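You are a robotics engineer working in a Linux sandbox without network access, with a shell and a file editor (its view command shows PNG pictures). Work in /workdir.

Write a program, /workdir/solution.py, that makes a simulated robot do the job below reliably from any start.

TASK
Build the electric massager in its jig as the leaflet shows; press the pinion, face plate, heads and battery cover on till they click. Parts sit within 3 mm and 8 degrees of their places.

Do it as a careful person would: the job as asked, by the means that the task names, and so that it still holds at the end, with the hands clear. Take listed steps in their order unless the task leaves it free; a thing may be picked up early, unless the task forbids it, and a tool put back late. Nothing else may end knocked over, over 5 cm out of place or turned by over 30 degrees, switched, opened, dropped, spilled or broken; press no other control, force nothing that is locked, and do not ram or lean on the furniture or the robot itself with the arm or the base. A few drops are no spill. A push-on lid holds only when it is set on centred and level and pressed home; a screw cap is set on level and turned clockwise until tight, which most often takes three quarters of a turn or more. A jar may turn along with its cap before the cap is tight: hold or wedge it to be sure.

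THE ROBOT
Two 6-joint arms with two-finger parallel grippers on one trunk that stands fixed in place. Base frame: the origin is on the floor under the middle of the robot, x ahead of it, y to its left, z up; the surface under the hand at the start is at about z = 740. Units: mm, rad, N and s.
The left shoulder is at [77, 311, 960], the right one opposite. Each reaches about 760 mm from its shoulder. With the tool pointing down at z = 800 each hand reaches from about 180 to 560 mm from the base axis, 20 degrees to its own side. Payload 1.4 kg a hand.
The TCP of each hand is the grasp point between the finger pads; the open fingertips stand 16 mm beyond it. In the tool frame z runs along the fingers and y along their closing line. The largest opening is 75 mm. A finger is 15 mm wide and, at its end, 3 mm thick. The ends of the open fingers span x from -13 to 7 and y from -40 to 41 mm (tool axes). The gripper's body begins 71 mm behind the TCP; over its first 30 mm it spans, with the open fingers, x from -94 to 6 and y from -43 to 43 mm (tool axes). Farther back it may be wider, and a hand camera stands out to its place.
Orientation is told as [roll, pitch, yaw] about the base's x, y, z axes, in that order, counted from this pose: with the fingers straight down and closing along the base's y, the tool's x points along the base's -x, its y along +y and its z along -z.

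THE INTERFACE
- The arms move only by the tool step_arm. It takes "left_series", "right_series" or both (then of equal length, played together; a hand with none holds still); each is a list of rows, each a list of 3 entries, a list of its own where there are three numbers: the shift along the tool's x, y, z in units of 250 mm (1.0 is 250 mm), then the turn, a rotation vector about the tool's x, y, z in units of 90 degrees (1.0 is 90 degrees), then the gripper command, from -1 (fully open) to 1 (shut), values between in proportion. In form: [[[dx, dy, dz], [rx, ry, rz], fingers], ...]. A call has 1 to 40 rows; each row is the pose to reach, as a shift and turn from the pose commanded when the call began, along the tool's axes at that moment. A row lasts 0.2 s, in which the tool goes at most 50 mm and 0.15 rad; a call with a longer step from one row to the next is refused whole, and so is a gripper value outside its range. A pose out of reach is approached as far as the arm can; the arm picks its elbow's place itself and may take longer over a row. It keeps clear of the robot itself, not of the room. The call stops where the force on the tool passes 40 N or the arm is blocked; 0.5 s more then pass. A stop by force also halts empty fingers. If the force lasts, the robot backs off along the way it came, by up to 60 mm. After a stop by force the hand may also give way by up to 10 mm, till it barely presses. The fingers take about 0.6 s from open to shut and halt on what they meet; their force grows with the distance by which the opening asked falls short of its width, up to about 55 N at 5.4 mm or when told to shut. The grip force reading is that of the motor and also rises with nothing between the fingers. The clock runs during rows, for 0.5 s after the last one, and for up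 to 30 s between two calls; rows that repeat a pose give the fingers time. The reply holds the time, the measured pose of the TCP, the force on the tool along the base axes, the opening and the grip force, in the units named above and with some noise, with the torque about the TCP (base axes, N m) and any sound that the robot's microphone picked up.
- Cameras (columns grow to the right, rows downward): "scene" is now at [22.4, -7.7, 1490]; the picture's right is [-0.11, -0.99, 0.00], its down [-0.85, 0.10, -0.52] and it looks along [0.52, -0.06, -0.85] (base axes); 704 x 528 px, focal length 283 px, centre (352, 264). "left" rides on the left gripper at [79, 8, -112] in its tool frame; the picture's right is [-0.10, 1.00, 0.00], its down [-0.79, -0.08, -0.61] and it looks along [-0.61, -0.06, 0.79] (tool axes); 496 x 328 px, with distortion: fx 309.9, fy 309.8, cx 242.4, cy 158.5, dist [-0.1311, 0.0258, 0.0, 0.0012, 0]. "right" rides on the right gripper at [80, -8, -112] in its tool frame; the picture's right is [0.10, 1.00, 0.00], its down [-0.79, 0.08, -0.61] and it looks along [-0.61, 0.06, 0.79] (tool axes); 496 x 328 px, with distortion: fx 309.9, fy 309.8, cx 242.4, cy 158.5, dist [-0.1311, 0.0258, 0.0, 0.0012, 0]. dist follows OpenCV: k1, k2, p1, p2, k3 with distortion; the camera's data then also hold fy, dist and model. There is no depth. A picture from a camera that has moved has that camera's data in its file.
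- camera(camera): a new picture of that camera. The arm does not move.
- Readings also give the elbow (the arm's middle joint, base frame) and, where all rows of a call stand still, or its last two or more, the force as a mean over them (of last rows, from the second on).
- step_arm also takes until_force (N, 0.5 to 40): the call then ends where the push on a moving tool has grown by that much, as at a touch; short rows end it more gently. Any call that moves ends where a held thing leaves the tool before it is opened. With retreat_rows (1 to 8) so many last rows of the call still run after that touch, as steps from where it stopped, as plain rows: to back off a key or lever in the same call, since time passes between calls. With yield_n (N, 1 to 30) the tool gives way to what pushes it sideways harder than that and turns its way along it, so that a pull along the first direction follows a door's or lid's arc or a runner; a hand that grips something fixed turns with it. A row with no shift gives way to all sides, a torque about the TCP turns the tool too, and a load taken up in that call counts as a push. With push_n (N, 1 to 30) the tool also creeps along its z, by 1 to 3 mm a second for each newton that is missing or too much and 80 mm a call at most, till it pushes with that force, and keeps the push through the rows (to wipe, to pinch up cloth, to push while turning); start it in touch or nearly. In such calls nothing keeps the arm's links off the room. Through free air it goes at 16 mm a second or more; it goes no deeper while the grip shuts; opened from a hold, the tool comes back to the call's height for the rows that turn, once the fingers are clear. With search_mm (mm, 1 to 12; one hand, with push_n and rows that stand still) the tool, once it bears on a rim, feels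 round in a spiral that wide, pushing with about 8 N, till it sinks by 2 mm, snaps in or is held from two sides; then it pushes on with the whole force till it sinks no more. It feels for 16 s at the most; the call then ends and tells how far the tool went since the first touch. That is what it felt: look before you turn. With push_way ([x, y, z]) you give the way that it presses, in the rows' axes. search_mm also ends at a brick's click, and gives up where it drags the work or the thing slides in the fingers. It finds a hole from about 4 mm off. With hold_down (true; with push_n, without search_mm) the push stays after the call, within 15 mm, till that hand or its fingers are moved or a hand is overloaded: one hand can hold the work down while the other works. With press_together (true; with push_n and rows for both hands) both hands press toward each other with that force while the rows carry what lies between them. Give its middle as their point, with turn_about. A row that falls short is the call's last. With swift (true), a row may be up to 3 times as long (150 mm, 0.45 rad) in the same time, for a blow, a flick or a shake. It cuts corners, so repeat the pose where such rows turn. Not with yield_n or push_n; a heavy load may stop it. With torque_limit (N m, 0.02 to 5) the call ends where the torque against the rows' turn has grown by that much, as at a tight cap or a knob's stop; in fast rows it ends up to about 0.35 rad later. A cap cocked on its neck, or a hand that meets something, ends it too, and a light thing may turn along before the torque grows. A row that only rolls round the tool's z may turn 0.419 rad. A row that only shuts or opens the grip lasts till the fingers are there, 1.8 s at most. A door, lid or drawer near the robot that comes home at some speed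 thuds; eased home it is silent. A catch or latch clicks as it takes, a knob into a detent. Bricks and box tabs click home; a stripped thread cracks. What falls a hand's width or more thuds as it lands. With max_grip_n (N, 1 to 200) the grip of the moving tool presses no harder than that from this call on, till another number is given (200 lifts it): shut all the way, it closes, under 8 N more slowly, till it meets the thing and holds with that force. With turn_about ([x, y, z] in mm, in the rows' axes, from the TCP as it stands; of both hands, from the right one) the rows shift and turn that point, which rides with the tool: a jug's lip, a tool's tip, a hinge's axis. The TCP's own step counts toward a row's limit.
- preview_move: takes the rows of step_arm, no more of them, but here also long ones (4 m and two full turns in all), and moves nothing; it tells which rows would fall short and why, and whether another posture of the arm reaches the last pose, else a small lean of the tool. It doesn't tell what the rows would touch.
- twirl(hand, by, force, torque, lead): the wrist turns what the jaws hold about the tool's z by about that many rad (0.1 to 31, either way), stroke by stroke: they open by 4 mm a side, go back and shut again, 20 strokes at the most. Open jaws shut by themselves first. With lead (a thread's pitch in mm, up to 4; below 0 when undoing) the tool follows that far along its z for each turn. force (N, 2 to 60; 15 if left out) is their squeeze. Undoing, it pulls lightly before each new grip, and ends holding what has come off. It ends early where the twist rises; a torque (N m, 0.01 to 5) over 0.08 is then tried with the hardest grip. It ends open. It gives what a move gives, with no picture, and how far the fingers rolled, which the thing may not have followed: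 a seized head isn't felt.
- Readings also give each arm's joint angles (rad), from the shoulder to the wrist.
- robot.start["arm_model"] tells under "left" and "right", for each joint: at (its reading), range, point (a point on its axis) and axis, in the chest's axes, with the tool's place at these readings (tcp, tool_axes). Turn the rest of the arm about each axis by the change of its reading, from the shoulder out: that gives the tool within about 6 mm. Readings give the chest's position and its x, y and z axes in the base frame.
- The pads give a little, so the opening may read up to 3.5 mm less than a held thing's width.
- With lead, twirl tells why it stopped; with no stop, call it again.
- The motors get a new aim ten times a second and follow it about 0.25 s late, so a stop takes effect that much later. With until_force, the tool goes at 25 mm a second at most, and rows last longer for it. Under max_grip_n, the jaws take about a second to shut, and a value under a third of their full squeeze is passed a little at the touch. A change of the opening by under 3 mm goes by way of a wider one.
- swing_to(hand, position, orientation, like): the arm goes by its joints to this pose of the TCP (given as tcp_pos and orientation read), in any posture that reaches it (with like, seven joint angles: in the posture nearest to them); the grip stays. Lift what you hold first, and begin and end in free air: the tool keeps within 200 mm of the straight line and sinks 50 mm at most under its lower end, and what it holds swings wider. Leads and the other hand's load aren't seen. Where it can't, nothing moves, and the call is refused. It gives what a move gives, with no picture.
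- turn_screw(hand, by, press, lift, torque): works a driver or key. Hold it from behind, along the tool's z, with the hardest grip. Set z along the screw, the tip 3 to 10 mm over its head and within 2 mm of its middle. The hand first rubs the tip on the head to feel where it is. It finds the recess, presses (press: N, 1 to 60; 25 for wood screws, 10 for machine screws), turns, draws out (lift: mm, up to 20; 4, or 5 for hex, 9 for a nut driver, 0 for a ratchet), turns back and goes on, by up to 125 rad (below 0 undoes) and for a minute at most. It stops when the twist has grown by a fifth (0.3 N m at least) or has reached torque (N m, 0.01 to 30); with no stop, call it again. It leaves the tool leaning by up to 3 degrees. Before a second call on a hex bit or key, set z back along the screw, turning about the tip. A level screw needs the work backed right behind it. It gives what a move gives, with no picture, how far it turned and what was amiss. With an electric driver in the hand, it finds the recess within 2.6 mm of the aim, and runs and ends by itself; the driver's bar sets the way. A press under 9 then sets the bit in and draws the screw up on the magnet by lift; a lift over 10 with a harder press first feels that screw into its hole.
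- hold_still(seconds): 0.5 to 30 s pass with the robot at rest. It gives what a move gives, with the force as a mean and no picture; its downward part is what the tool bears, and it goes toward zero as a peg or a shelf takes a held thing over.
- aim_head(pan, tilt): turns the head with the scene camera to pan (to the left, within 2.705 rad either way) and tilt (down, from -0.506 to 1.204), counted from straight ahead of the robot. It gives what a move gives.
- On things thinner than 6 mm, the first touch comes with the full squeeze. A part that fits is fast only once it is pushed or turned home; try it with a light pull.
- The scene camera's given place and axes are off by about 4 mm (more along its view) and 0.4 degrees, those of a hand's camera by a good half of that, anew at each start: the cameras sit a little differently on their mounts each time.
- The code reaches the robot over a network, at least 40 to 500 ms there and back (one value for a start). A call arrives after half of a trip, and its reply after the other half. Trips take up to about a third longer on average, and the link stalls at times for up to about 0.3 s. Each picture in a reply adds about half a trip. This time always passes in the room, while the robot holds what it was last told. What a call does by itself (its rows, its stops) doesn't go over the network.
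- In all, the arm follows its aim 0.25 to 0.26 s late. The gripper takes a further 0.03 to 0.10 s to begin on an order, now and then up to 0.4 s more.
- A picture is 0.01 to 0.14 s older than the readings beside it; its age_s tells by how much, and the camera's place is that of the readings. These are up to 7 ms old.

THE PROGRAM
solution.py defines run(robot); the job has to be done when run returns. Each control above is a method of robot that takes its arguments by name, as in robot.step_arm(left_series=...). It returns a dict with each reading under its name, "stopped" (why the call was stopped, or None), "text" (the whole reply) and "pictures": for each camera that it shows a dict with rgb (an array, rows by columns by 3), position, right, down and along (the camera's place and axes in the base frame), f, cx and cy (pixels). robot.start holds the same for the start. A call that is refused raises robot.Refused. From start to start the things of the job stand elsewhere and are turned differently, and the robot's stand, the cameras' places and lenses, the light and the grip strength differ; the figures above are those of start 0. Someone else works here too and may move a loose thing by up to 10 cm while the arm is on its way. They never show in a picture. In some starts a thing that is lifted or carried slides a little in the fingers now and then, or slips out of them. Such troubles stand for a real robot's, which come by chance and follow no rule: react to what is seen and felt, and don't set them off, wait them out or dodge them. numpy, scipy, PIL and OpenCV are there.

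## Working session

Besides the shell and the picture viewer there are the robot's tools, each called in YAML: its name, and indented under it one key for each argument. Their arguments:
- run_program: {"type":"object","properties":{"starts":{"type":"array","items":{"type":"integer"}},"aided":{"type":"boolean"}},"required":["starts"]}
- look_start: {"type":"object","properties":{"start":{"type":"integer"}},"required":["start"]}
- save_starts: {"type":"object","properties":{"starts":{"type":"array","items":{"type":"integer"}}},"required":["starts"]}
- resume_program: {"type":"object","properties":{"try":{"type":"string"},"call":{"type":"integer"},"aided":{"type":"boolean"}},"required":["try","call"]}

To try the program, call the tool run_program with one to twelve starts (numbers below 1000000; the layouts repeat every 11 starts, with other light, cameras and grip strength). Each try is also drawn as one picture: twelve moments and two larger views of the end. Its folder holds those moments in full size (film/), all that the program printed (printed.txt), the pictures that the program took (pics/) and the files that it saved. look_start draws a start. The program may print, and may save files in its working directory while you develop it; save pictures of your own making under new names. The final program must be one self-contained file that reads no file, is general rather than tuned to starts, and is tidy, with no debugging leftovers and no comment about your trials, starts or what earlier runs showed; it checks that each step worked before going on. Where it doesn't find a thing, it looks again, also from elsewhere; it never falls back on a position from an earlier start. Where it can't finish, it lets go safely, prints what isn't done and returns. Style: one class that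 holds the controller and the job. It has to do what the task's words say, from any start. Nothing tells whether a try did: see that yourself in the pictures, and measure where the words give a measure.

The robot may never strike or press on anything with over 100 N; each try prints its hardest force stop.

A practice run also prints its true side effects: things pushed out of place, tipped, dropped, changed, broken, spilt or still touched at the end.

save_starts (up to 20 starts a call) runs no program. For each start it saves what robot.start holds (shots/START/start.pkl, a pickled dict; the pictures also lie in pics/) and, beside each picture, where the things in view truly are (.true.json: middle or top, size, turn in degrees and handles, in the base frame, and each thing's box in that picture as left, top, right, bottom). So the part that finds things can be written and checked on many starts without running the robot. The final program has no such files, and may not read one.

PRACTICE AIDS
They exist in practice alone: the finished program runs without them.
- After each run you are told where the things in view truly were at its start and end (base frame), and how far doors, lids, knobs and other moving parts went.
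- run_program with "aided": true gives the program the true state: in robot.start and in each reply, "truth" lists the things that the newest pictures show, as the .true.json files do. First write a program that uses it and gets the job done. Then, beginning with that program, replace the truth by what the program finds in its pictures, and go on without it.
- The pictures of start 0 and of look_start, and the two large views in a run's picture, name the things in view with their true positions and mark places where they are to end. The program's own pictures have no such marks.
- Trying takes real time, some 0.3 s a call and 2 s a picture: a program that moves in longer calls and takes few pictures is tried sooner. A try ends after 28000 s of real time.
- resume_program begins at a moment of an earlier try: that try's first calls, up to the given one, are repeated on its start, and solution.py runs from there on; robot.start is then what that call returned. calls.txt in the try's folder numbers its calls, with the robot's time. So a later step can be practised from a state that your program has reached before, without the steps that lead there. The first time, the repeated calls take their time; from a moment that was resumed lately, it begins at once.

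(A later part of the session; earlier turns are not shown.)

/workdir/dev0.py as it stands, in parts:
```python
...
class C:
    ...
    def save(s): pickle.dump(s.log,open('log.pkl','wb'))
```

View /workdir/v/m.png

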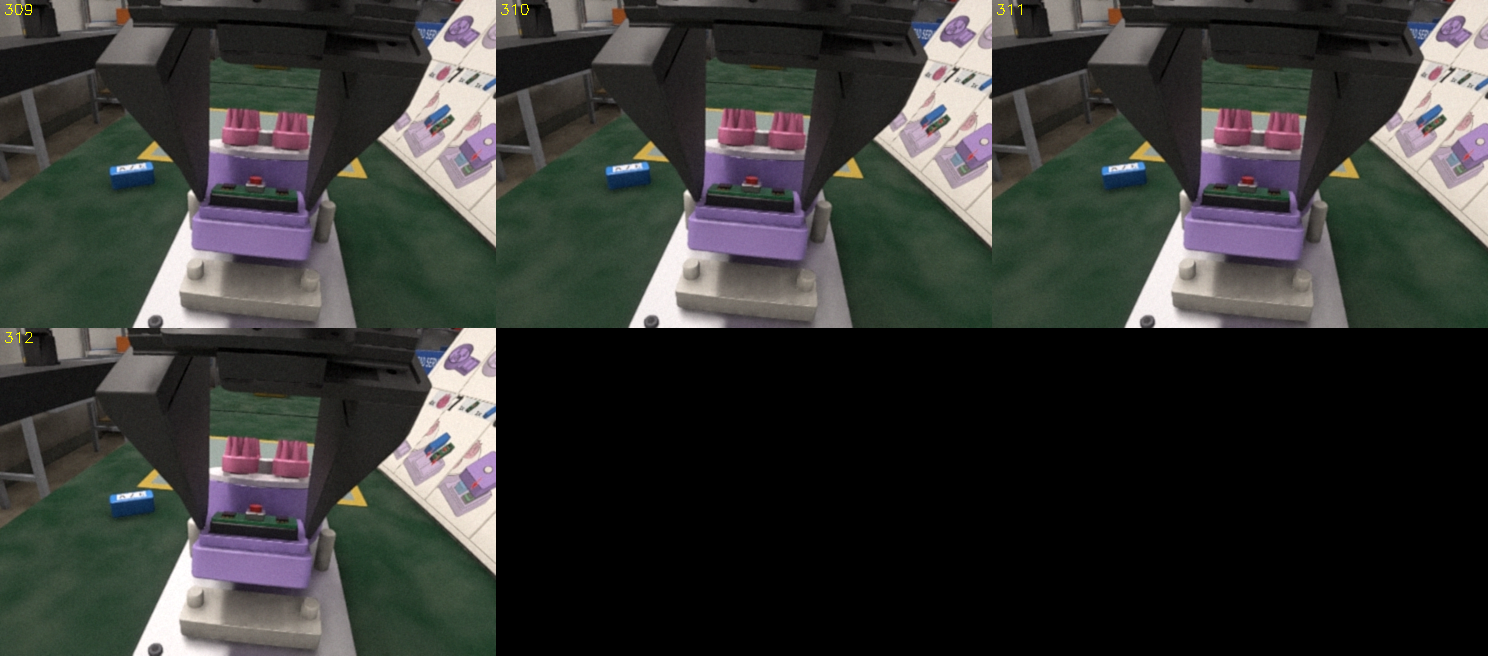

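```bash
cd /workdir && sed -n 270,520p src/e_job.py
```

```text
    def bodies(self, but=None, bulk=False):
        """The frames and solids of all that surely stands on the table; or in bulk, of all that may."""
        standing = [(thing.frame, thing.part.bulk if bulk else thing.part.shape.solids) for thing in self.things
                    if thing is not but and all(thing is not arm.held for arm in self.arms)
                    and (bulk or thing.seated or thing.match > SURE_MATCH)]
        return standing + ([] if but is JIG else [(self.jig, JIG.solids)]) + self.leaflet

    def look(self, arm):
        """A picture of the arm's camera once the arm is at rest, placed by what is known of its errors."""
        for _ in range(4):
            reply = self.robot.camera(camera=arm.side)
            self.note_sounds(reply)
            view, before = make_view(reply["pictures"][arm.side]), self.tool(arm)
            arm.angles = view.angles = angles_for(arm, view.frame @ inverse(arm.given_mount))
            self.trace("SWINGING", difference(self.tool(arm), before), when=np.linalg.norm((self.tool(arm) - before)[:3, 3]) >= 1.5)
            if np.linalg.norm((self.tool(arm) - before)[:3, 3]) < 1.5:
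                break
        view.arm, view.gap = arm, arm.gap
        self.place_view(view, self.tool(arm))
        return view

    def place_view(self, view, tool):
        arm, other = view.arm, self.other(view.arm)
        view.tool, view.frame = tool, tool @ arm.mount
        view.blockers = [(tool, hand_solids(round(view.gap) + 2 * (arm.held is not None)), 1.2),
                         (self.tool(other), hand_solids(round(other.gap)), 2.5)]

    def imagined_view(self, arm, tool, gap, blockers):
        """What the arm's camera could see from this frame of the tool."""
        blockers = [(tool, hand_solids(gap), 4.0)] + blockers
        return Record(**{**vars(arm.first_view), "frame": tool @ arm.mount, "blockers": blockers})

    def with_things(self, view, but=None):
        """The view with all that may hide the thing sought."""
        bodies = [(frame, solids, 0.3) for frame, solids in self.bodies(but)]
        bodies += [(self.tool(arm) @ arm.held.in_tool, arm.held.part.shape.solids, 2.0)
                   for arm in self.arms if arm.held is not None and arm.held is not but]
        return Record(**{**vars(view), "blockers": view.blockers + bodies})

    def jig_in(self, view):
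        """The view with all that may hide the jig, and the shapes that the jig and its housing now have."""
        plates, seen = self.seated(PLATE), self.with_things(view, JIG)
        seen.blockers = [blocker for blocker in seen.blockers if all(blocker[0] is not plate.frame for plate in plates)]
        return seen, *(with_plate(form) if plates else form for form in (JIG, HOUSING))

    def sight_jig(self, view, reach=14, slack=1.0):
        """Fits the jig in a view. Gives the fit, or None if the jig isn't there."""
        seen, whole, housing = self.jig_in(view)
        trust = trust_of(*[4 * slack] * 3, *[0.7 * slack] * 3)
        found = locate(whole, seen, [self.jig], reach, trust, slack)
        if found.match < 0.35 or found.count < 100:
            return None
        if slack == 1:
            base = fit(shape(BASE.edges, whole.solids), [seen], found.frame, found.frame, trust, FINE)
            spread = np.linalg.inv(base.information + trust) + np.linalg.inv(trust_of(0.8, 0.8, 0.2, 0.1, 0.1, 0.7))
            found = fit(housing, [seen], found.frame, base.frame, np.linalg.inv(spread), FINE)
        return found

    def look_at_housing(self, arm):
        """A picture of the arm's camera, placed by the housing that it shows."""
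        view = self.look(arm)
        housing = self.sight_jig(view) or self.sight_jig(view, 35, 3.0)
        if not housing:
            raise Setback("the housing isn't seen")
        self.place_view(view, self.jig @ inverse(housing.frame) @ view.tool)
        return view

    def recognise(self, view, part, frame, reach, yaws=None, but=None):
        """Fits a part within reach mm of the frame. Gives the fit, and in it whether the colours are right."""
        seen = self.with_things(view, but)
        pixels = min(30.0, reach * view.focal[0] / np.linalg.norm(frame[:3, 3] - view.frame[:3, 3]))
        tilting = 3 if is_tipped(frame) else 0.5
        found = locate(part.shape, seen, spun(frame, tooth_turns(part.shape) if yaws is None else yaws), pixels,
                       trust_of(8, 8, 2, tilting, tilting, 6))
        found.marked = is_tipped(frame) or shows_mark(seen, part, found.frame)
        return found

    def sight(self, thing, view, reach, least_share=0.3):
        """Brings a loose thing's frame up to date, unless it is hidden. If it is gone, it is forgotten.
        Tells whether it may still be there."""
        part, seen = thing.part, self.with_things(view, thing)
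        if shown_share(seen, part.shape, thing.frame) < least_share:
            return True
        found = self.recognise(view, part, thing.frame, reach, but=thing)
        least = 0.22 if is_tipped(thing.frame) else 0.48 - 0.15 * found.marked - 0.12 * (reach < 8)
        stands = not is_tipped(thing.frame) and found.marked and found.match > 0.5
        if part.name in self.dropped and reach > 8 and not stands and is_on_table(thing):
            middle, least = carry(thing.frame, Z * part.height / 2), 0.42
            found = dropped_at(seen, part, middle, lambda frame: turn_between(frame, thing.frame, part.symmetry) > 0.5)
        self.trace("sight", part.name, found.match, least, found.count, difference(found.frame, thing.frame), views=[seen], found=found, form=part.shape, when=least_share < 0.5 or found.match < least)
        if found.match < least:
            self.forget(thing)
            return False
        thing.frame, thing.match = found.frame, max(thing.match, found.match)
        return True

    def keep_in_sight(self, thing, view, reach):
        if not self.sight(thing, view, reach):
            self.take_stock(view, thing.frame[:3, 3], 150)
            raise Setback(f"the {thing.part.name} isn't where it was")

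    def forget(self, thing):
        self.things = [other for other in self.things if other is not thing]
        self.last_seen = thing.frame[:3, 3]

    def take_stock(self, view, near, reach, but=None):
        """Brings the loose things within reach mm of a place up to date with what a view shows."""
        eye = view.frame[:3, 3]
        for thing in [thing for part in PLAINEST_FIRST for thing in self.loose(part)]:
            place = thing.frame[:3, 3]
            if thing is not but and np.linalg.norm(place - eye) < 400 and np.linalg.norm((place - near)[:2]) < reach:
                if is_on_table(thing):
                    thing.frame = settled(thing.part, thing.frame)
                self.sight(thing, view, 12, 0.8)
        grid = table_grid(np.maximum(near[:2] - reach, [170, -900]), np.minimum(near[:2] + reach, 900), CELL)
        for part in PLAINEST_FIRST:
            if len(self.seated(part)) < len(part.seats):
                spots = marked_spots(view, part.mark, grid)
                spots = spots[np.linalg.norm(spots - eye, axis=1) < 480]
                for spot in spots[unblocked(self.with_things(view), spots + Z * (part.mark.height + 1))][:10]:
                    self.examine(view, part, spot)

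    def examine(self, view, part, spot):
        """Takes note of the part if the view shows it at a spot where nothing is known for sure."""
        if not self.is_vacant(spot):
            return
        yaws = np.arange(0, part.shape.period + 0.01, 0.2)
        found = self.recognise(view, part, pose(spot), 8 if part.symmetry == np.pi else 4, yaws)
        shown = shown_share(self.with_things(view), part.shape, found.frame)
        if found.match < part.mark.match or not found.marked or shown < 0.55:
            return
        frame = onto_table(view, part, found.frame)
        rivals = [thing for thing in self.things if not thing.seated and thing.match <= SURE_MATCH and thing.part is not part
                  and apart(thing.frame, frame) < 0.6 * (thing.part.radius + part.radius)]
        if any(rival.match > found.match for rival in rivals):
            return
        complete = len(self.loose(part) + self.seated(part)) >= len(part.seats)
        self.trace("new", part.name, frame[:2, 3], found.match, complete, [rival.part.name for rival in rivals])
        for thing in sorted(self.loose(part), key=lambda thing: apart(thing.frame, frame)):
            gap = apart(thing.frame, frame)
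            if gap < max(18, 1.6 * part.radius) or (complete and gap < 120 and not self.is_in_plain_view(thing, view)):
                thing.frame, thing.match = frame, found.match
                break
        else:
            if complete and found.match <= SURE_MATCH:
                return
            self.add_thing(part, frame, found.match)
            self.on_table.append(frame[:2, 3])
        self.things = [thing for thing in self.things if all(thing is not rival for rival in rivals)]

    def is_in_plain_view(self, thing, view):
        return (np.linalg.norm((thing.frame - view.frame)[:3, 3]) < 400
                and shown_share(self.with_things(view, thing), thing.part.shape, thing.frame) >= 0.8)

    def add_thing(self, part, frame, match):
        self.things.append(Record(part=part, frame=frame, match=match, seated=False, relays=0, doubts=0, reseats=0, turned=False))

    def look_for_dropped(self, view, part):
        """Adds the part to the list of things if the view shows it, lying in any way, where none is known.
        It has to be the plainer the farther it is from where it was lost, and the more often it was guessed there."""
        seen, eye = self.with_things(view), view.frame[:3, 3]
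        spots = odd_spots(seen, part, table_grid(np.maximum(eye[:2] - 330, [200, -900]), eye[:2] + 330, CELL))
        spots = [spot for spot in spots if np.linalg.norm(spot - eye) < 380 and self.is_vacant(spot)]
        best, margin = None, 0.0
        for spot in spots[:6]:
            found = dropped_at(seen, part, spot, lambda frame: is_tipped(frame) and part.name not in self.dropped)
            least = (0.44 + 0.0004 * np.linalg.norm((spot - self.last_seen)[:2])
                     + 0.08 * sum(apart(guess, found.frame) < 25 for guess in self.guesses))
            self.trace("odd", spot[:2], found.match, least, np.degrees(tilt_of(found.frame)), when=found.match > 0.2)
            if found.match - least > margin and shown_share(seen, part.shape, found.frame) > 0.6:
                best, margin = found, found.match - least
        if best:
            self.trace("FALLEN", part.name, best.frame[:3, 3], best.frame[:3, 2], views=[seen], found=best, form=part.shape)
            self.guesses.append(best.frame)
            if is_tipped(best.frame):
                self.dropped.add(part.name)
            self.add_thing(part, onto_table(view, part, best.frame), 1.0)

    def is_vacant(self, spot):
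        points = np.array([[*spot[:2], TABLE + 5], [*spot[:2], TABLE + 30]])
        return all(clearance(carry(inverse(frame), points), solids).min() >= 5 for frame, solids in self.bodies())

    def search(self, satisfied, near, spread, lost=None):
        """Looks over the table, round that place first, till it is satisfied. Tells whether it is.
        A part of the lost kind may have fallen over."""
        if satisfied():
            return True
        grid = table_grid((220, -800), (800, 801), 25.0).reshape(-1, 3) + 10 * Z
        chance = np.exp(-np.linalg.norm((grid - near)[:, :2], axis=1) / spread) + 0.01
        chance *= np.min([np.linalg.norm((grid - arm.base)[:, :2], axis=1) for arm in self.arms], 0) < 740
        options = [option for arm in self.arms for option in self.lookouts(arm, grid)]
        for _ in range(30):
            best = max(options, key=lambda option: chance @ option.shown * (1.0 if option.arm.parked else 1.4))
            options = [option for option in options if option is not best]
            chance *= 1 - best.shown
            try:
                self.go(best.arm, best.tool, FULL_GAP)
            except Setback:
                continue
            view = self.look(best.arm)
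            self.take_stock(view, view.frame[:3, 3], 450)
            if lost and not satisfied():
                self.look_for_dropped(view, lost)
            if satisfied():
                return True
        return False

    def lookouts(self, arm, grid):
        """Tool frames from which to look over the table, with how well each shows the grid's points."""
        tools = np.array([pose([*(arm.base + turn(Z * heading) @ X * out)[:2], TABLE + height], leaning(heading + swing, lean))
                          for heading in np.arange(-1.2, 1.3, 0.2) for out in (230, 310, 390, 470)
                          for height, lean in ((150, 0.0), (190, 0.25)) for swing in (-0.6, 0, 0.6)])
        tools = tools[(ease_of(arm, tools) > 0.4) & (tools[:, 0, 3] < self.jig[0, 3] + 20)
                      & (np.sign(arm.base[1]) * tools[:, 1, 3] > -120)]
        others = [(self.jig, [cylinder(47, 0, 70)], 0.0)] + [(*body, 0.0) for body in self.leaflet]
        for tool in tools:
            view = self.imagined_view(arm, tool, FULL_GAP, others)
            distance = np.linalg.norm(grid - view.frame[:3, 3], axis=1)
            shown = distance < 470
            shown[shown] = in_picture(view, project(view, grid[shown]), 22) & unblocked(view, grid[shown])
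            yield Record(arm=arm, tool=tool, shown=shown * np.clip((520 - distance) / 170, 0, 0.85))

    # ------------------------------------------------------------ calibrating

    def find_jig(self):
        """Finds the jig and the leaflet with the head's camera. Tells whether the jig was found."""
        for pan in (None, 0.0, 0.6, -0.6):
            if pan is not None:
                self.note_reply(self.robot.aim_head(pan=pan, tilt=1.0))
            view = make_view(self.robot.camera(camera="scene")["pictures"]["scene"])
            self.jig = self.jig_from_scene = jig_in_scene(view)
            if self.jig is not None:
                self.leaflet = leaflet_in_scene(view, self.jig)
                self.last_seen = self.jig[:3, 3]
                self.on_table.append(self.jig[:2, 3])
                return True
        return False

    def viewpoints(self, arm, farthest):
        """Tool frames from which the camera has the jig just below the fingertips, at most so far off."""
        target = carry(self.jig, [0, -20, 40])
        heading = np.arctan2(*(target - arm.base)[1::-1])
        tools = []
        for distance, lean, swing, roll in itertools.product(range(250, farthest + 1, 50), np.radians([5, 15, 25, 35]),
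                                                             (-0.7, -0.35, 0, 0.35, 0.7), (-0.3, 0, 0.3)):
            axes = turn(Z * (heading + swing)) @ turn(X * roll) @ leaning(0, lean)
            tools.append(pose(target - axes @ carry(arm.mount, unit(np.array([0, -0.28, 1])) * distance), axes))
        tools = np.array(tools)
        return tools[(ease_of(arm, tools) > 0.7) & (tools[:, 2, 3] > TABLE + 135) & (tools[:, 0, 3] < target[0])]

    def calibrate(self, arm):
```

```bash
cd /workdir && sed -n 750,1160p src/e_job.py
```

```text
    def grasp_at(self, plan):
        """The tool's frame for the planned grasp on the thing as it now stands."""
        frame, middle = turned_like(plan.thing.frame, plan.source, plan.thing.part.symmetry), Z * plan.hold.low
        moved = upright(carry(frame, middle), yaw_of(frame @ inverse(plan.source))) @ pose(-carry(plan.source, middle))
        return moved @ plan.source @ plan.grasp

    def pick(self, plan):
        arm, hold, thing, part = plan.arm, plan.hold, plan.thing, plan.thing.part
        self.trace("PLAN", part.name, plan.seated, arm.side, hold.width, np.degrees(plan.lean), plan.shown, plan.room, plan.merit, plan.source[:2, 3], plan.goal[:2, 3], np.degrees(tilt_of(np.array([plan.source, plan.goal]))))
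        hover = max(TABLE + HOVER_HEIGHT, carry(thing.frame, part.outline)[:, 2].max() + 9)
        self.go(arm, raised(self.grasp_at(plan), hover - self.underside(arm, self.grasp_at(plan))), hold.width + PICK_PLAY)
        view = self.look(arm)
        self.keep_in_sight(thing, view, 14 if is_on_table(thing) else 5)
        self.take_stock(view, thing.frame[:3, 3], 110, thing)
        if apart(thing.frame, plan.source) > 20 or turn_between(thing.frame, plan.source, part.symmetry) > 0.4:
            thing.doubts += 1
            if thing.doubts > 2:
                self.forget(thing)
            raise Setback(f"the {part.name} doesn't lie as it was thought to")
        if self.hand_room(arm, self.grasp_at(plan), hold.width + PICK_PLAY, thing) < -2:
            raise Setback(f"there is no room to grip the {part.name}")
        for allowance in (1.0, 1.3, 1.6, 1.9, 2.2):
            if ease_of(arm, self.grasp_at(plan)) < -0.08:
                raise Setback(f"the {part.name} is out of reach for this grasp")
            self.descend(arm, self.grasp_at(plan))
            view = self.look(arm)
            self.keep_in_sight(thing, view, 5)
            miss = difference(self.grasp_at(plan), view.tool)
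            across = miss[:3] @ view.tool[:3, 1]
            self.trace("grasp miss", miss)
            along = np.linalg.norm(miss[:2] - across * view.tool[:2, 1])
            error = max(abs(across) / 2, abs(miss[2]) / hold.leeway, along / (1.4 * hold.leeway))
            if error < allowance or (allowance > 1 and np.linalg.norm(miss[:3]) > 9):
                break
        if np.linalg.norm(miss[:3]) > 6:
            raise Setback(f"the hand doesn't get to the {part.name}")
        self.set_gap(arm, 0.0)
        self.trace("gripped", arm.gap, self.reply[arm.side + "_grasp_force"])
        misfit = abs(arm.gap + PAD_GIVE - hold.width)
        if part is COVER and 1.1 < misfit < 3 and not thing.turned:
            thing.frame, thing.turned = thing.frame @ upright(0 * Z, np.pi / 2), True
            raise Setback("the cover lies the other way round")
        if misfit > 2.5 + 2 * is_tipped(thing.frame):
            raise Setback(f"the {part.name} isn't gripped well")
        thing.in_tool = thing.as_gripped = squared_up(inverse(view.tool) @ thing.frame, hold)
        thing.width, thing.refuge = arm.gap, self.grasp_at(plan) if is_on_table(thing) else plan.goal @ plan.grasp
        arm.held = thing

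    def set_down(self, arm, goal):
        """Stands the held thing on the table, with the tool about at the goal."""
        thing = arm.held
        self.travel(arm, raised(goal, HOVER_HEIGHT))
        self.descend(arm, raised(goal, TABLE + 4 - self.underside(arm, goal)))
        for _ in range(5):
            before = self.tool(arm)[2, 3]
            self.sink(arm, 5)
            if before - self.tool(arm)[2, 3] < 2 and self.underside(arm, self.tool(arm)) < TABLE + 4:
                break
        thing.frame = settled(thing.part, self.tool(arm) @ thing.in_tool)
        self.trace("set down", (self.tool(arm) @ thing.in_tool)[:3, 3], self.underside(arm, self.tool(arm)), self.reply[arm.side + "_contact_force"])
        self.let_go(arm, thing.width + PICK_PLAY)
        self.keep_in_sight(thing, self.look(arm), 10)

    def draw_in(self, plate):
        """Draws the face plate nearer, with the shut fingertips hooked in one of its holes."""
        centre = plate.frame[:3, 3]
        inward = unit((self.nearest_arm(plate.frame).base - centre) * [1, 1, 0])
        outline = np.vstack([ring(PLATE.radius, z)[:, :3] for z in (4, 20)]) + centre
        pulls = [(length * np.cos(angle) - 10 * abs(angle), turn(Z * angle) @ inward * length)
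                 for angle in np.radians(np.arange(-50, 51, 10)) for length in range(30, 101, 10)
                 if all(self.room(outline + turn(Z * angle) @ inward * way, plate) > 5 for way in range(10, length + 1, 10))]

        def hook():
            return max(carry(plate.frame, np.c_[PINS, [4] * 4]), key=lambda hole: hole @ pull) - 3 * inward

        for _, pull in sorted(pulls, key=lambda option: -option[0])[::4]:
            touch = self.best_touch(plate, [hook() + share * pull for share in (0, 0.5, 1)])
            if touch:
                break
        else:
            raise Setback("the face plate is out of reach")
        arm, axes = touch
        self.trace("DRAG", arm.side, pull, np.degrees(np.arccos(-axes[2, 2])), ease_of(arm, touching(hook(), axes)))
        self.go(arm, raised(touching(hook(), axes), HOVER_HEIGHT), 0.0)
        self.keep_in_sight(plate, self.look(arm), 14)
        for _ in range(3):
            self.descend(arm, raised(touching(hook(), axes), 9))
            view = self.look(arm)
            self.keep_in_sight(plate, view, 5)
            self.trace("hook miss", difference(view.tool, raised(touching(hook(), axes), 9)))
            if np.linalg.norm((carry(view.tool, FINGER_APEX) - hook())[:2]) < 2.5:
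                break
        path = [hook() + pull * share for share in np.r_[0, 0, 0, np.linspace(0, 1, 25)]]
        self.play(arm, angles_to_read(arm, np.array([touching(point, axes) for point in path])), force=5.0)
        self.trace("dragged", carry(self.tool(arm), FINGER_APEX) - path[-1], self.reply[arm.side + "_contact_force"])
        self.let_go(arm, 0.0)
        self.forget(plate)
        self.last_seen = centre + pull

    # ------------------------------------------------------------ placing

    def measure_held(self, arm, least_match):
        """Where the held thing is against the housing, and the direction in which the camera sees it."""
        thing, view = arm.held, self.look_at_housing(arm)
        part, seen = thing.part, self.with_things(view, thing)
        prior = view.tool @ thing.as_gripped
        starts = spun(view.tool @ thing.in_tool, tooth_turns(part.shape))
        first = locate(part.shape, seen, starts, 10, held_trust(view.tool, part, 3.0))
        prior = prior @ upright(0 * Z, 0 if part.symmetry == np.pi else yaw_of(inverse(prior) @ first.frame))
        found = fit(part.shape, [seen], first.frame, prior, held_trust(view.tool, part, 1.0), FINE)
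        self.trace("held", first.match, found.match, difference(first.frame, found.frame), difference(found.frame, prior), views=[seen], found=found, form=part.shape)
        if first.match > 1.15 * found.match:
            found = first
            thing.as_gripped = inverse(view.tool) @ found.frame
        if found.match < least_match:
            raise Setback(f"the {part.name} isn't seen in the fingers")
        thing.in_tool = inverse(view.tool) @ found.frame
        return found.frame, unit(carry(found.frame, Z * part.height / 2) - view.frame[:3, 3])

    def insert(self, plan, seat):
        """Brings the held part to its seat. It is lowered again and again, each time by what the
        last landing has taught, till it goes in."""
        arm, thing, part = plan.arm, plan.thing, plan.thing.part
        seat = turned_like(seat, plan.goal @ plan.grasp @ thing.in_tool, part.symmetry)
        above = part.clear + 3
        self.travel(arm, raised(seat, above + 10) @ inverse(thing.in_tool))
        outward = unit((seat[:3, 3] - arm.base) * [1, 1, 0])
        bias, probe, height_errors, swept = -0.7 * outward, np.zeros(3), [], None
        hovers, tries, latched = 0, 0, self.latched
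        while True:
            frame, sight_line = self.measure_held(arm, 0.3 if tries < 2 else 0.37)
            if swept is not None and abs(frame[2, 3] - seat[2, 3] - part.entry) < 3.5:
                height_errors.append(seat[2, 3] + part.entry - frame[2, 3])
            frame = pose(depth_correction(height_errors, sight_line)) @ frame
            seat = turned_like(seat, frame, part.symmetry)
            offset = frame @ inverse(self.tool(arm) @ thing.in_tool)
            miss = (frame[:3, 3] - seat[:3, 3]) * [1, 1, 0]
            self.trace("align", difference(frame, seat), depth_correction(height_errors, sight_line))
            if swept is not None:
                bias = np.clip(bias - 0.6 * (miss - 1.25 * swept - probe), -4, 4)
                self.relax(arm)
            elif hovers == 0 or (hovers < 4 and np.linalg.norm(miss) > 2):
                hovers += 1
                self.descend(arm, inverse(offset) @ raised(seat, above) @ inverse(thing.in_tool))
                continue
            if part.press_at and self.latched > latched:
                break
            if tries == len(PROBES):
                raise Setback(f"the {part.name} won't go in")
            ahead = unit(sight_line * [1, 1, 0])
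            probe = np.array(PROBES[tries]) @ [ahead, np.cross(Z, ahead)]
            goal = inverse(offset) @ pose(bias + probe) @ raised(seat, above) @ inverse(thing.in_tool)
            self.trace("try", bias, probe)
            most_force = 14 + 4 * (tries // 2)
            swept = self.lower(arm, goal, lambda: (offset @ self.tool(arm) @ thing.in_tool - seat)[:3, 3], most_force)
            tries += 1
            if swept is None:
                break
        thing.frame, thing.seated = seat, True

    def lower(self, arm, goal, off_seat, most_force):
        """Lowers the held part from the goal on to its seat and presses it home. Gives None if it
        has gone in, else how far it slid sideways on what it met."""
        if not arm.aim_known:
            self.travel(arm, raised(goal, RUN_UP))
        part, latched = arm.held.part, self.latched
        self.play(arm, self.descent(arm, goal, part.clear + 3 - max(part.entry - 7, -1)))
        landed = off_seat()
        self.trace("lowered", landed, self.reply[arm.side + "_contact_force"])
        if part.inside < landed[2] < part.entry + 3.5:
            self.sink(arm, 4)
            self.trace("urged", off_seat(), self.reply[arm.side + "_contact_force"])
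        swept = (off_seat() - landed) * [1, 1, 0]
        if 1 < off_seat()[2] < part.inside + 0.5 and self.latched == latched:
            self.sink(arm, off_seat()[2] + 2)
            self.trace("home", off_seat(), self.reply[arm.side + "_contact_force"])
        if is_in_pocket(part) and 1 < off_seat()[2] < part.inside + 1:
            self.jiggle(arm)
            self.trace("jiggled", off_seat(), self.reply[arm.side + "_contact_force"])
        below, most, pressed = *part.press, 0
        for force in range(min(6, most), min(most, most_force) + 1, 4):
            if off_seat()[2] < below:
                self.press(arm, pressed := force)
                self.trace("pressed", off_seat(), self.reply[arm.side + "_contact_force"], force)
            if self.latched > latched:
                break
        if not part.press_at:
            return None if off_seat()[2] < 2.0 and np.linalg.norm(off_seat()[:2]) < 4 else swept
        if pressed > 6 and self.latched == latched:
            self.press(arm, 3)
            self.trace("eased", off_seat(), self.reply[arm.side + "_contact_force"])
        return None if self.latched > latched else swept

    def jiggle(self, arm):
        """Slides the held part to and fro along the pads under a light push, so that a side left on a rim drops in."""
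        tool = self.tool(arm)
        shifts = 2.5 * np.sin(np.linspace(0, 2 * np.pi, 13))[:, None] * np.cross(tool[:3, 1], Z)
        self.play(arm, angles_to_read(arm, np.array([pose(shift) @ tool for shift in shifts])), force=3.0)

    def release(self, arm):
        """Lets go of a seated part, opening as wide as its neighbours allow."""
        thing = arm.held
        tool, width = thing.frame @ inverse(thing.in_tool), thing.width + PAD_GIVE
        roomy = (play for play in RELEASE_PLAYS if self.hand_room(arm, tool, round(width + play, 1), thing) > 2)
        play = next(roomy, RELEASE_PLAYS[-1])
        self.trace("release", play)
        self.let_go(arm, width + play)

    def inspect(self, arm, thing):
        """Checks that a part that has no click to show for it rests flat on its seat."""
        seen, form = self.with_things(self.look_at_housing(arm), thing), thing.part.shape
        trust = trust_of(2, 2, 3, 2, 2, 5)
        fits = [locate(form, seen, spun(thing.frame, tooth_turns(form)), 14, trust)]
        if is_in_pocket(thing.part):
            fits += [locate(form, seen, [frame], 14, trust) for frame in perched(thing.part, thing.frame)]
        found = max(fits, key=lambda found: found.match + 0.03 * (found is fits[0]))
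        self.trace("rests at", difference(found.frame, thing.frame), found.match, views=[seen], found=found, form=form)
        off = (found.frame - thing.frame)[:3, 3]
        askew = max(off[2] / 1.8, np.linalg.norm(off[:2]) / 2.6, tilt_of(found.frame) / 0.043)
        if found.match < 0.25 and shown_share(seen, form, thing.frame) > 0.3:
            thing.seated = False
            self.forget(thing)
        elif found.match > 0.4 and askew > 1 + 0.3 * thing.reseats and self.best_move(thing, found.frame, thing.frame):
            thing.frame, thing.seated, thing.reseats = found.frame, False, thing.reseats + 1

    def press_again(self, thing):
        """Presses a seated part with the shut fingertips till it clicks."""
        spots = [carry(thing.frame, np.array(thing.part.press_at) * [1, side, 1]) for side in (1, -1)]
        spot = min(spots, key=lambda spot: spot[0])
        touch = self.best_touch(thing, [spot])
        if touch is None:
            return
        arm, axes = touch
        goal, latched = touching(spot, axes), self.latched
        self.go(arm, raised(goal, 30), 0.0)
        for height in (8, 2):
            offset = self.look_at_housing(arm).tool @ inverse(self.tool(arm))
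            self.descend(arm, inverse(offset) @ raised(goal, height))
        self.sink(arm, 5)
        for force in (3, 6, 9, 12, 15):
            clicked = self.latched > latched
            self.press(arm, force)
            self.trace("tapped", thing.part.name, difference(offset @ self.tool(arm), goal)[:3], self.reply[arm.side + "_contact_force"], force)
            if clicked or np.linalg.norm((offset @ self.tool(arm) - goal)[:3, 3]) > 7:
                break
        self.let_go(arm, 0.0)

    def secure(self, last):
        """Presses the snap-fitted parts again, the likeliest first, while one isn't known to hold."""
        fitted = self.seated(PINION, PLATE, HEAD, COVER)
        suspects = [thing for thing in fitted if thing.part is not PINION or not self.seated(PLATE)]
        suspects.sort(key=lambda thing: (thing is not last, thing.part is not PLATE))
        for thing in suspects + suspects[:2]:
            if self.latched >= len(fitted):
                break
            try:
                self.press_again(thing)
            except Setback as setback:
                self.trace("SETBACK", setback)
                self.recover()
        holds = self.latched >= len(fitted)
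        self.latched = len(fitted)
        return holds

    # ------------------------------------------------------------ the steps

    def recover(self):
        """Gets both hands empty and clear after a setback."""
        for arm in self.arms:
            self.trace("RECOVER", arm, when=arm.held is not None)
            for _ in range(2):
                if arm.held and not arm.held.seated and arm.gap > arm.held.width - 5:
                    with contextlib.suppress(Setback):
                        self.relax(arm)
                        self.set_down(arm, arm.held.refuge)
            if arm.held and not arm.held.seated:
                arm.held.frame = self.tool(arm) @ arm.held.in_tool
                self.dropped.add(arm.held.part.name)
                self.forget(arm.held)
            arm.held = None
            if not arm.parked:
                with contextlib.suppress(Setback):
                    self.let_go(arm, min(FULL_GAP, arm.gap + 6) if arm.asked_gap == 0 else arm.asked_gap)

    def lay_out(self):
        """Moves parts that the finished head would put out of reach."""
        for thing in [thing for part in (HEAD, SWITCH, BATTERY, COVER) for thing in self.loose(part)]:
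            real, spot = self.things, [*(self.jig[:2, 3] - [130, 0]), TABLE + 100]
            self.things = real + [Record(part=HEAD, frame=self.jig @ seat, seated=True) for seat in HEAD.seats]
            self.measured = {}
            shut_in = apart(thing.frame, self.jig) < 200 and not any(
                self.best_move(thing, thing.frame, upright(spot, yaw)) for yaw in (0, 0.8, 1.6, 2.4))
            self.things, self.measured = real, {}
            plan = shut_in and self.best_relay(thing, self.jig @ thing.part.seats[0])
            self.trace("lay out", thing.part.name, bool(plan), when=shut_in)
            if plan:
                try:
                    self.carry_out(plan)
                except Setback as setback:
                    self.trace("SETBACK", setback)
                    self.recover()

    def carry_out(self, plan, seat=None):
        """Takes a thing to its seat or to another place on the table, and notes how far it got."""
        self.tried.append(plan.source @ plan.grasp)
        self.pick(plan)
        self.tried[-1] = plan.goal @ plan.grasp
        if plan.seated:
            self.insert(plan, seat)
            self.release(plan.arm)
            if not plan.thing.part.press_at:
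                self.inspect(plan.arm, plan.thing)
        else:
            plan.thing.relays += 1
            self.set_down(plan.arm, plan.goal @ plan.grasp)

    def install(self, part, seat):
        """Gets a part of this kind on to the seat, with another grasp after each setback. Gives the part, or None."""
        self.tried = []
        for _ in range(24):
            try:
                if not self.search(lambda: self.loose(part), self.last_seen, 90, part):
                    return None
                plan = self.best_plan(part, seat)
                if plan:
                    self.carry_out(plan, seat)
                else:
                    self.make_way(self.loose(part)[0])
            except Setback as setback:
                self.trace("SETBACK", setback)
                self.recover()
            if self.on_seat(part, seat):
                break
        return self.on_seat(part, seat)

    def make_way(self, thing):
        """Tries to make a thing that can't be gripped easier to get at."""
        if thing.part is PLATE and np.linalg.norm((thing.frame[:3, 3] - self.nearest_arm(thing.frame).base)[:2]) > 600:
            return self.draw_in(thing)
        plan = self.clearing_plan(thing)
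        return self.carry_out(plan) if plan else self.forget(thing)

    def prepare(self):
        """Finds the jig, learns the arms' errors and finds the parts. Tells whether the work can begin."""
        for arm in self.arms:
            with contextlib.suppress(Setback):
                self.park(arm)
        if not self.find_jig() or not all(self.calibrate(arm) for arm in self.arms):
            return False
        self.search(lambda: all(len(self.loose(part)) >= len(part.seats) for part in LEAFLET_ORDER), self.jig[:3, 3], 400)
        self.trace("found", len(self.things), len(self.leaflet))
        self.lay_out()
        return True

    def assemble(self):
        """Goes through the leaflet's steps. Gives what is amiss in the end."""
        faults = []
        for step in self.steps_left():
            thing = self.install(*step)
            if not thing:
                break
            if not self.secure(thing):
                faults.append(f"a click is missing after the {thing.part.name}")
        return faults + [f"a {part.name} isn't fitted" for part, _ in self.steps_left()]

    def build(self):
        faults = self.assemble() if self.prepare() else ["the jig can't be seen well enough, so nothing is fitted"]
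        for arm in self.arms:
            with contextlib.suppress(Setback):
                self.park(arm)
        print("Not done: " + "; ".join(faults) + "." if faults else "The massager is built.")
```

```bash
cd /workdir && awk '{n=$1+0; if (n>=296 && n<=314) print}' runs/041_start150/trace.txt | cut -c1-220 | head -50; sed -n 300,314p runs/041_start150/calls.txt | cut -c1-160; python3 -c "
from PIL import Image
a=Image.open('runs/041_start150/ov/303_0.jpg');b=Image.open('runs/041_start150/ov/312_0.jpg')
print(a.size,b.size)
m=Image.new('RGB',(a.width+b.width,max(a.height,b.height)));m.paste(a,(0,0));m.paste(b,(a.width,0));m.save('v/m.png')"
```

```text
296 t664 SWINGING [-1.6 -0.51 0.33 0.02 0.14 0.08] 
297 t664 held 0.59 0.57 [-0.08 0.54 -0.27 0.50 0.14 -0.12] [-0.09 0.26 0.34 0.22 0.04 -0.06] 
297 t664 align [-1.2 0.55 5.0 0.44 0.03 0.21] [0.03 -0.51 0.46] 
298 t666 try [0.12 -0.89 0.00] [0.00 0.00 0.00] 
299 t670 lowered [0.78 -0.09 5.0] [0.40 -1.6 4.1] 
300 t671 urged [0.78 -0.07 4.8] [1.4 -1.0 6.5] 
301 t672 pressed [0.13 0.79 4.4] [-2.0 0.00 5.9] 4 
302 t672 SWINGING [-1.7 -0.02 0.30 0.06 0.10 -0.00] 
303 t672 held 0.59 0.56 [-0.15 0.94 -0.51 0.80 0.11 -0.08] [-0.04 0.17 0.45 0.31 0.03 -0.05] 
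303 t672 align [-1.4 0.16 5.1 0.17 -0.15 0.21] [0.02 -0.39 0.35] 
304 t674 try [0.98 -0.97 0.00] [0.00 0.00 0.00] 
305 t678 lowered [1.2 -0.46 5.4] [2.1 0.00 5.1] 
306 t680 urged [1.9 -0.15 0.94] [-0.40 0.00 2.8] 
307 t681 pressed [1.6 -1.1 0.35] [-1.2 -0.60 6.4] 4 
307 t681 release 2.6 
311 t686 SWINGING [-1.9 -0.28 0.22 -0.05 0.12 0.05] 
312 t686 rests at [7.5 -2.5 -4.8 0.12 0.02 -0.11] 0.21 
314 t693 odd [389.0 -63.6] 0.41 0.52 93.2 
300 670.9 s step_arm
301 672.2 s step_arm
302 672.4 s camera
303 672.7 s camera
304 674.1 s step_arm
305 678.5 s step_arm
306 679.6 s step_arm
307 680.9 s step_arm
308 681.9 s step_arm
309 683.0 s step_arm
310 685.7 s step_arm
311 685.9 s camera
312 686.2 s camera
313 693.0 s step_arm
314 693.2 s camera
(420, 289) (420, 293)
```

View /workdir/v/m.png

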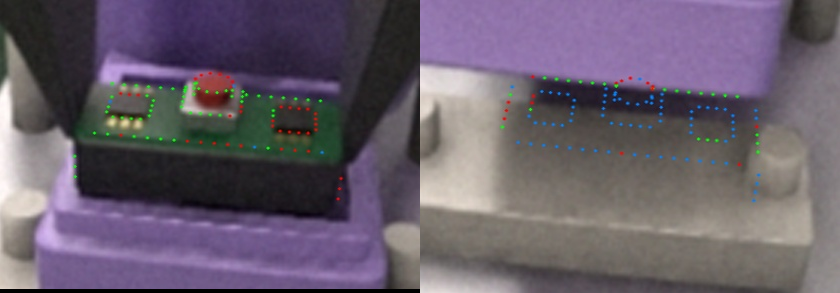

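```bash
cd /workdir && sed -n 1,269p src/e_job.py
```

```text
# ---------------------------------------------------------------- the job

TRAVEL_HEIGHT = 120.0
HOVER_HEIGHT = 48.0
FULL_GAP = 75.0
PAD_GIVE = 1.2
PICK_PLAY = 12.0
# The fingers open in steps of about 1 mm, and make a change of under 3 mm by way of a wider one.
RELEASE_PLAYS = (8.0, 6.0, 4.5, 3.3, 2.6)
FRICTION = np.array([5, 12, 9, 10, 9, 7]) / 1000
BACKSTEP = np.array([7, 4, 7, 8, 14, 14]) / 1000
RUN_UP = 16.0
GOOD_MERIT = 2.0
SURE_MATCH = 0.6
FINE = (1.5, 1.2, 0.9, 0.7, 0.7)
# Where a part that doesn't go in is tried next: along the camera's view and across it.
PROBES = [(0, 0)] * 3 + [(-2, 0), (2, 0), (0, 1.1), (0, -1.1), (0, 0), (-3.5, 0), (3.5, 0),
                         (-2, 1.1), (2, -1.1), (-2, -1.1), (2, 1.1)]


class Setback(Exception):
    """A step has gone wrong, and has to begin again."""


class MassagerBuilder:
    """Finds the jig and the parts, and builds the massager with both arms."""

    def __init__(self, robot):
        self.robot = robot
        self.reply = robot.start
        self.arms = [self.wake(side) for side in ("left", "right")]
        self.jig = self.jig_from_scene = self.last_seen = None
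        self.leaflet = []
        self.things = []
        self.on_table = []
        self.sightings = []
        self.measured = {}
        self.tried = []
        self.guesses = []
        self.dropped = set()
        self.latched = 0

    def wake(self, side):
        arm = make_arm(self.reply, side)
        tool = tool_reading(self.reply, side)
        arm.errors = np.zeros(21)
        arm.angles = angles_for(arm, tool)
        arm.aim = arm.angles.copy()
        arm.lead = {1: FRICTION.copy(), -1: -FRICTION}
        arm.gap = arm.asked_gap = FULL_GAP
        arm.first_view = make_view(self.reply["pictures"][side])
        arm.given_mount = arm.mount = inverse(tool) @ arm.first_view.frame
        arm.held, arm.parked, arm.aim_known = None, False, False
        return arm

    def other(self, arm):
        return self.arms[arm is self.arms[0]]

    def nearest_arm(self, frame):
        return min(self.arms, key=lambda arm: np.linalg.norm(arm.base - frame[:3, 3]))

    def loose(self, part):
        return [thing for thing in self.things if thing.part is part and not thing.seated]

    def seated(self, *parts):
        return [thing for thing in self.things if thing.seated and any(thing.part is part for part in parts)]

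    def on_seat(self, part, seat):
        return next((thing for thing in self.seated(part) if np.linalg.norm((thing.frame - seat)[:3, 3]) < 1), None)

    def steps_left(self):
        """The parts still to be fitted, each with its seat, in the leaflet's order."""
        steps = [(part, self.jig @ seat) for part in LEAFLET_ORDER for seat in part.seats]
        return [step for step in steps if not self.on_seat(*step)]

    def trace(self, *words, **more):
        pass

    # ------------------------------------------------------------ moving

    def tool(self, arm):
        return true_tool(arm, arm.angles)

    def note_sounds(self, reply):
        """Counts the snap fits that were heard to take or to let go."""
        heard = str(reply.get("heard"))
        self.latched += heard.count("snap") - heard.count("pop")
        self.trace("HEARD", heard, when="heard" in reply)

    def note_reply(self, reply):
        self.reply = reply
        self.note_sounds(reply)
        for arm in self.arms:
            arm.angles = angles_for(arm, tool_reading(reply, arm.side))
            arm.gap = reply[arm.side + "_finger_gap"]

    def send(self, arm, aims):
        """Gives the motors these aims, a row each. Tells whether they got through all of them."""
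        aims = within_limits(arm, np.array(aims), 0.01)
        back = inverse(arm_chain(arm, arm.aim)[-1])
        steps = [back @ arm_chain(arm, aim)[-1] for aim in aims]
        fingers = float(np.clip(1 - 2 * arm.asked_gap / FULL_GAP, -1, 1))
        rows = [[(step[:3, 3] / 250).tolist(), (rotvec(step) / (np.pi / 2)).tolist(), fingers] for step in steps]
        try:
            self.note_reply(self.robot.step_arm(**{arm.side + "_series": rows}))
        except self.robot.Refused as refusal:
            raise Setback(f"a move was refused: {refusal}") from refusal
        complete = not self.reply["stopped"] and "out of reach" not in self.reply["text"]
        arm.aim, arm.parked = aims[-1] if complete else arm.angles.copy(), False
        arm.aim_known &= complete
        self.trace("INCOMPLETE", self.reply["stopped"], arm.gap, text=True, when=not complete)
        if arm.held and arm.gap < arm.held.width - 5:
            raise Setback(f"the {arm.held.part.name} slipped out")
        return complete

    def play(self, arm, course, force=0.0):
        """Takes the arm through the angles, a row each, aiming past them by what friction holds
        back, and by what it takes for the fingertips to bear down with the force."""
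        lead, last = arm.aim - arm.angles, arm.angles.copy()
        run, aims = np.zeros(6), []
        for number, angles in enumerate(course):
            step = np.where(np.abs(angles - last) > 0.0007, angles - last, 0)
            run, last = np.where(step * run < 0, step, run + step), last + step
            wanted = np.where(run > 0, arm.lead[1], np.where(run < 0, arm.lead[-1], lead))
            lead = lead + np.clip(wanted - lead, -0.02, 0.02)
            aims.append(angles + lead + (force and min(force, 2 * number) * strain(arm, angles, FINGER_TIP)))
        return self.send(arm, aims), run

    def play_free(self, arm, course, gain=0.3):
        """Plays a course through free air, and learns from its end how much friction holds back."""
        complete, run = self.play(arm, course)
        lag = arm.aim - arm.angles
        if arm.aim_known and np.abs(lag).max() < 0.04:
            for way in (1, -1):
                arm.lead[way] += gain * (way * run > 0.005) * (lag - arm.lead[way])
        if self.reply["stopped"]:
            raise Setback(f"the {arm.side} arm was stopped on its way")
        return complete

    def follow(self, arm, tools, pace=30.0):
        """Eases the tool through the frames, at up to pace mm a row."""
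        route = within_limits(arm, np.vstack([arm.angles, angles_to_read(arm, np.array(tools))]))
        fine = np.vstack([route[:1]] + [np.linspace(a, b, 6)[1:] for a, b in zip(route, route[1:])])
        frames = [arm_chain(arm, angles)[-1] for angles in fine]
        steps = np.array([difference(b, a) for a, b in zip(frames, frames[1:])])
        way = np.r_[0, np.cumsum(np.maximum(np.linalg.norm(steps[:, :3], axis=1), 330 * np.linalg.norm(steps[:, 3:], axis=1)))]
        speeds = np.ones(int(way[-1] / pace) + 3)
        speeds[[0, -2, -1]] = 0.5, 0.7, 0.35
        marks = np.r_[0, np.cumsum(speeds) / speeds.sum() * way[-1]]
        course = smoothed(np.array([np.interp(marks, way, column) for column in fine.T]).T)
        for first in range(0, len(course), 40):
            rows = course[first:first + 40]
            if not self.play_free(arm, rows) and np.abs(rows[-1] - arm.angles).max() > 0.1:
                raise Setback(f"the {arm.side} arm fell short")

    def underside(self, arm, tool):
        """The height of the lowest point of the fingers and of what they hold, with the tool at this frame."""
        fingers = carry(tool, finger_points(0))[:, 2].min()
        return fingers if arm.held is None else min(fingers, lowest(arm.held.part, tool @ arm.held.in_tool))

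    def climb(self, arm, tool):
        """Frames from this one up to the height for travel, drawn in or out no more than the arm needs."""
        rise = max(0.0, TABLE + TRAVEL_HEIGHT - self.underside(arm, tool))
        inward = unit((arm.base - tool[:3, 3]) * [1, 1, 0])
        aside = np.array([pose(inward * way) @ tool for way in sorted(range(-80, 81, 4), key=abs)])
        levels = [raised(aside, height) for height in np.linspace(0, rise, int(rise / 15) + 2)[1:]]
        return [level[np.argmax(ease_of(arm, level).clip(max=-0.05))] for level in levels]

    def off_leaflet(self, tool):
        return min([60.0] + [clearance(carry(inverse(frame), tool[:3, 3]), solids) for frame, solids in self.leaflet])

    def renew_aim(self, arm):
        """Rows count from the pose last commanded, which a stop leaves unknown. A swing in free air names it afresh."""
        self.follow(arm, self.climb(arm, self.tool(arm)))
        tool = arm_chain(arm, arm.aim)[-1]
        orientation = Rotation.from_matrix(tool[:3, :3] @ TOOL_AT_REST).as_euler("xyz")
        self.trace("SYNC before", arm.side, ((arm.aim - arm.angles) * 1000).tolist())
        with contextlib.suppress(self.robot.Refused):
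            self.note_reply(self.robot.swing_to(hand=arm.side, position=tool[:3, 3].tolist(), orientation=orientation.tolist(),
                                                like=list(self.reply[arm.side + "_joint angles"])))
            arm.aim_known = True
        self.trace("SYNC after", arm.aim_known, ((arm.aim - arm.angles) * 1000).tolist(), text=True)

    def travel(self, arm, goal):
        """Goes up, over and down to the goal."""
        if not arm.aim_known:
            self.renew_aim(arm)
        up, down = self.climb(arm, self.tool(arm)), self.climb(arm, goal)
        margin = min(self.off_leaflet(up[-1]), self.off_leaflet(down[-1]))
        across = []
        for angles in np.linspace(*angles_to_read(arm, np.array([up[-1], down[-1]])), 8)[1:-1]:
            tool = true_tool(arm, angles)
            across.append(self.climb(arm, pose(-X * max(0.0, margin - self.off_leaflet(tool))) @ tool)[-1])
        self.follow(arm, up + across + down[::-1] + [goal])

    def descent(self, arm, goal, beyond=0.0):
        """A course that backs off and comes down through the goal. Every joint then slides the
        same way each time, so that friction leaves the tool at the same place."""
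        heights = np.r_[RUN_UP, RUN_UP - 2, np.arange(RUN_UP - 5, -beyond + 1, -2.5), -beyond + 0.6, -beyond]
        course = within_limits(arm, angles_to_read(arm, np.array([raised(goal, height) for height in heights])), 0.03)
        sense = np.where(course[-1] < course[0], -1, 1)
        course = sense * np.minimum.accumulate(sense * course[::-1])[::-1]
        course -= sense * BACKSTEP * np.clip(2 * heights[:, None] / RUN_UP - 1, 0, 1)
        here = self.tool(arm)
        rise = max(0.0, goal[2, 3] + RUN_UP - here[2, 3])
        lifted = within_limits(arm, angles_to_read(arm, raised(here, 0.8 * rise)))
        count = int(np.abs(course[0] - lifted).max() / 0.03) + 2
        back_off = np.vstack([np.linspace(arm.angles, lifted, 2 + int(rise / 8)), np.linspace(lifted, course[0], count)[1:]])
        return np.vstack([smoothed(back_off, 3), course[1:]])

    def descend(self, arm, goal):
        if not arm.aim_known:
            self.travel(arm, raised(goal, RUN_UP))
        if not self.play_free(arm, self.descent(arm, goal), 0.6):
            raise Setback(f"the {arm.side} arm fell short")

    def shift_aim(self, arm, aim):
        count = int(np.abs(aim - arm.aim).max() / 0.015) + 1
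        self.send(arm, [*np.linspace(arm.aim, aim, count + 1)[1:], aim])

    def sink(self, arm, depth):
        """Lowers the aim. Where the hand can't follow, the soft arm slides it outward under a light push."""
        self.shift_aim(arm, angles_for(arm, raised(arm_chain(arm, arm.aim)[-1], -depth)))

    def slack_aim(self, arm):
        return arm.angles + (arm.lead[1] + arm.lead[-1]) / 2

    def press(self, arm, force):
        """Bears straight down with about this force, without pushing sideways."""
        tool = self.tool(arm)
        here, lower = angles_to_read(arm, np.array([tool, raised(tool, -1)]))
        friction = np.clip((lower - here) / 0.0008, -1, 1) * (arm.lead[1] - arm.lead[-1]) / 2
        point = FINGER_TIP if arm.held is None else arm.held.in_tool[:3, 3]
        self.shift_aim(arm, self.slack_aim(arm) + friction + force * strain(arm, arm.angles, point))

    def relax(self, arm):
        aim = self.slack_aim(arm)
        self.send(arm, np.linspace(arm.aim, aim, int(np.abs(aim - arm.aim).max() / 0.04) + 2)[1:])

    def set_gap(self, arm, gap):
        arm.asked_gap = gap
        self.send(arm, [arm.aim] * 2)

    def lift(self, arm):
        self.follow(arm, self.climb(arm, self.tool(arm))[:3], 12.0)

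    def let_go(self, arm, gap):
        """Opens the fingers without springing aside, and lifts them clear."""
        self.relax(arm)
        arm.held = None
        self.set_gap(arm, gap)
        self.lift(arm)

    def park(self, arm):
        if not arm.parked:
            outward = np.sign(arm.base[1])
            self.travel(arm, pose(arm.base + [215, 150 * outward, -50], leaning(0.3 * outward, 0.2)))
            arm.parked = True

    def go(self, arm, goal, gap):
        """Gets the other arm out of the way, and travels to the goal while the fingers take the gap."""
        self.park(self.other(arm))
        arm.asked_gap = gap
        self.travel(arm, goal)

    # ------------------------------------------------------------ seeing
```

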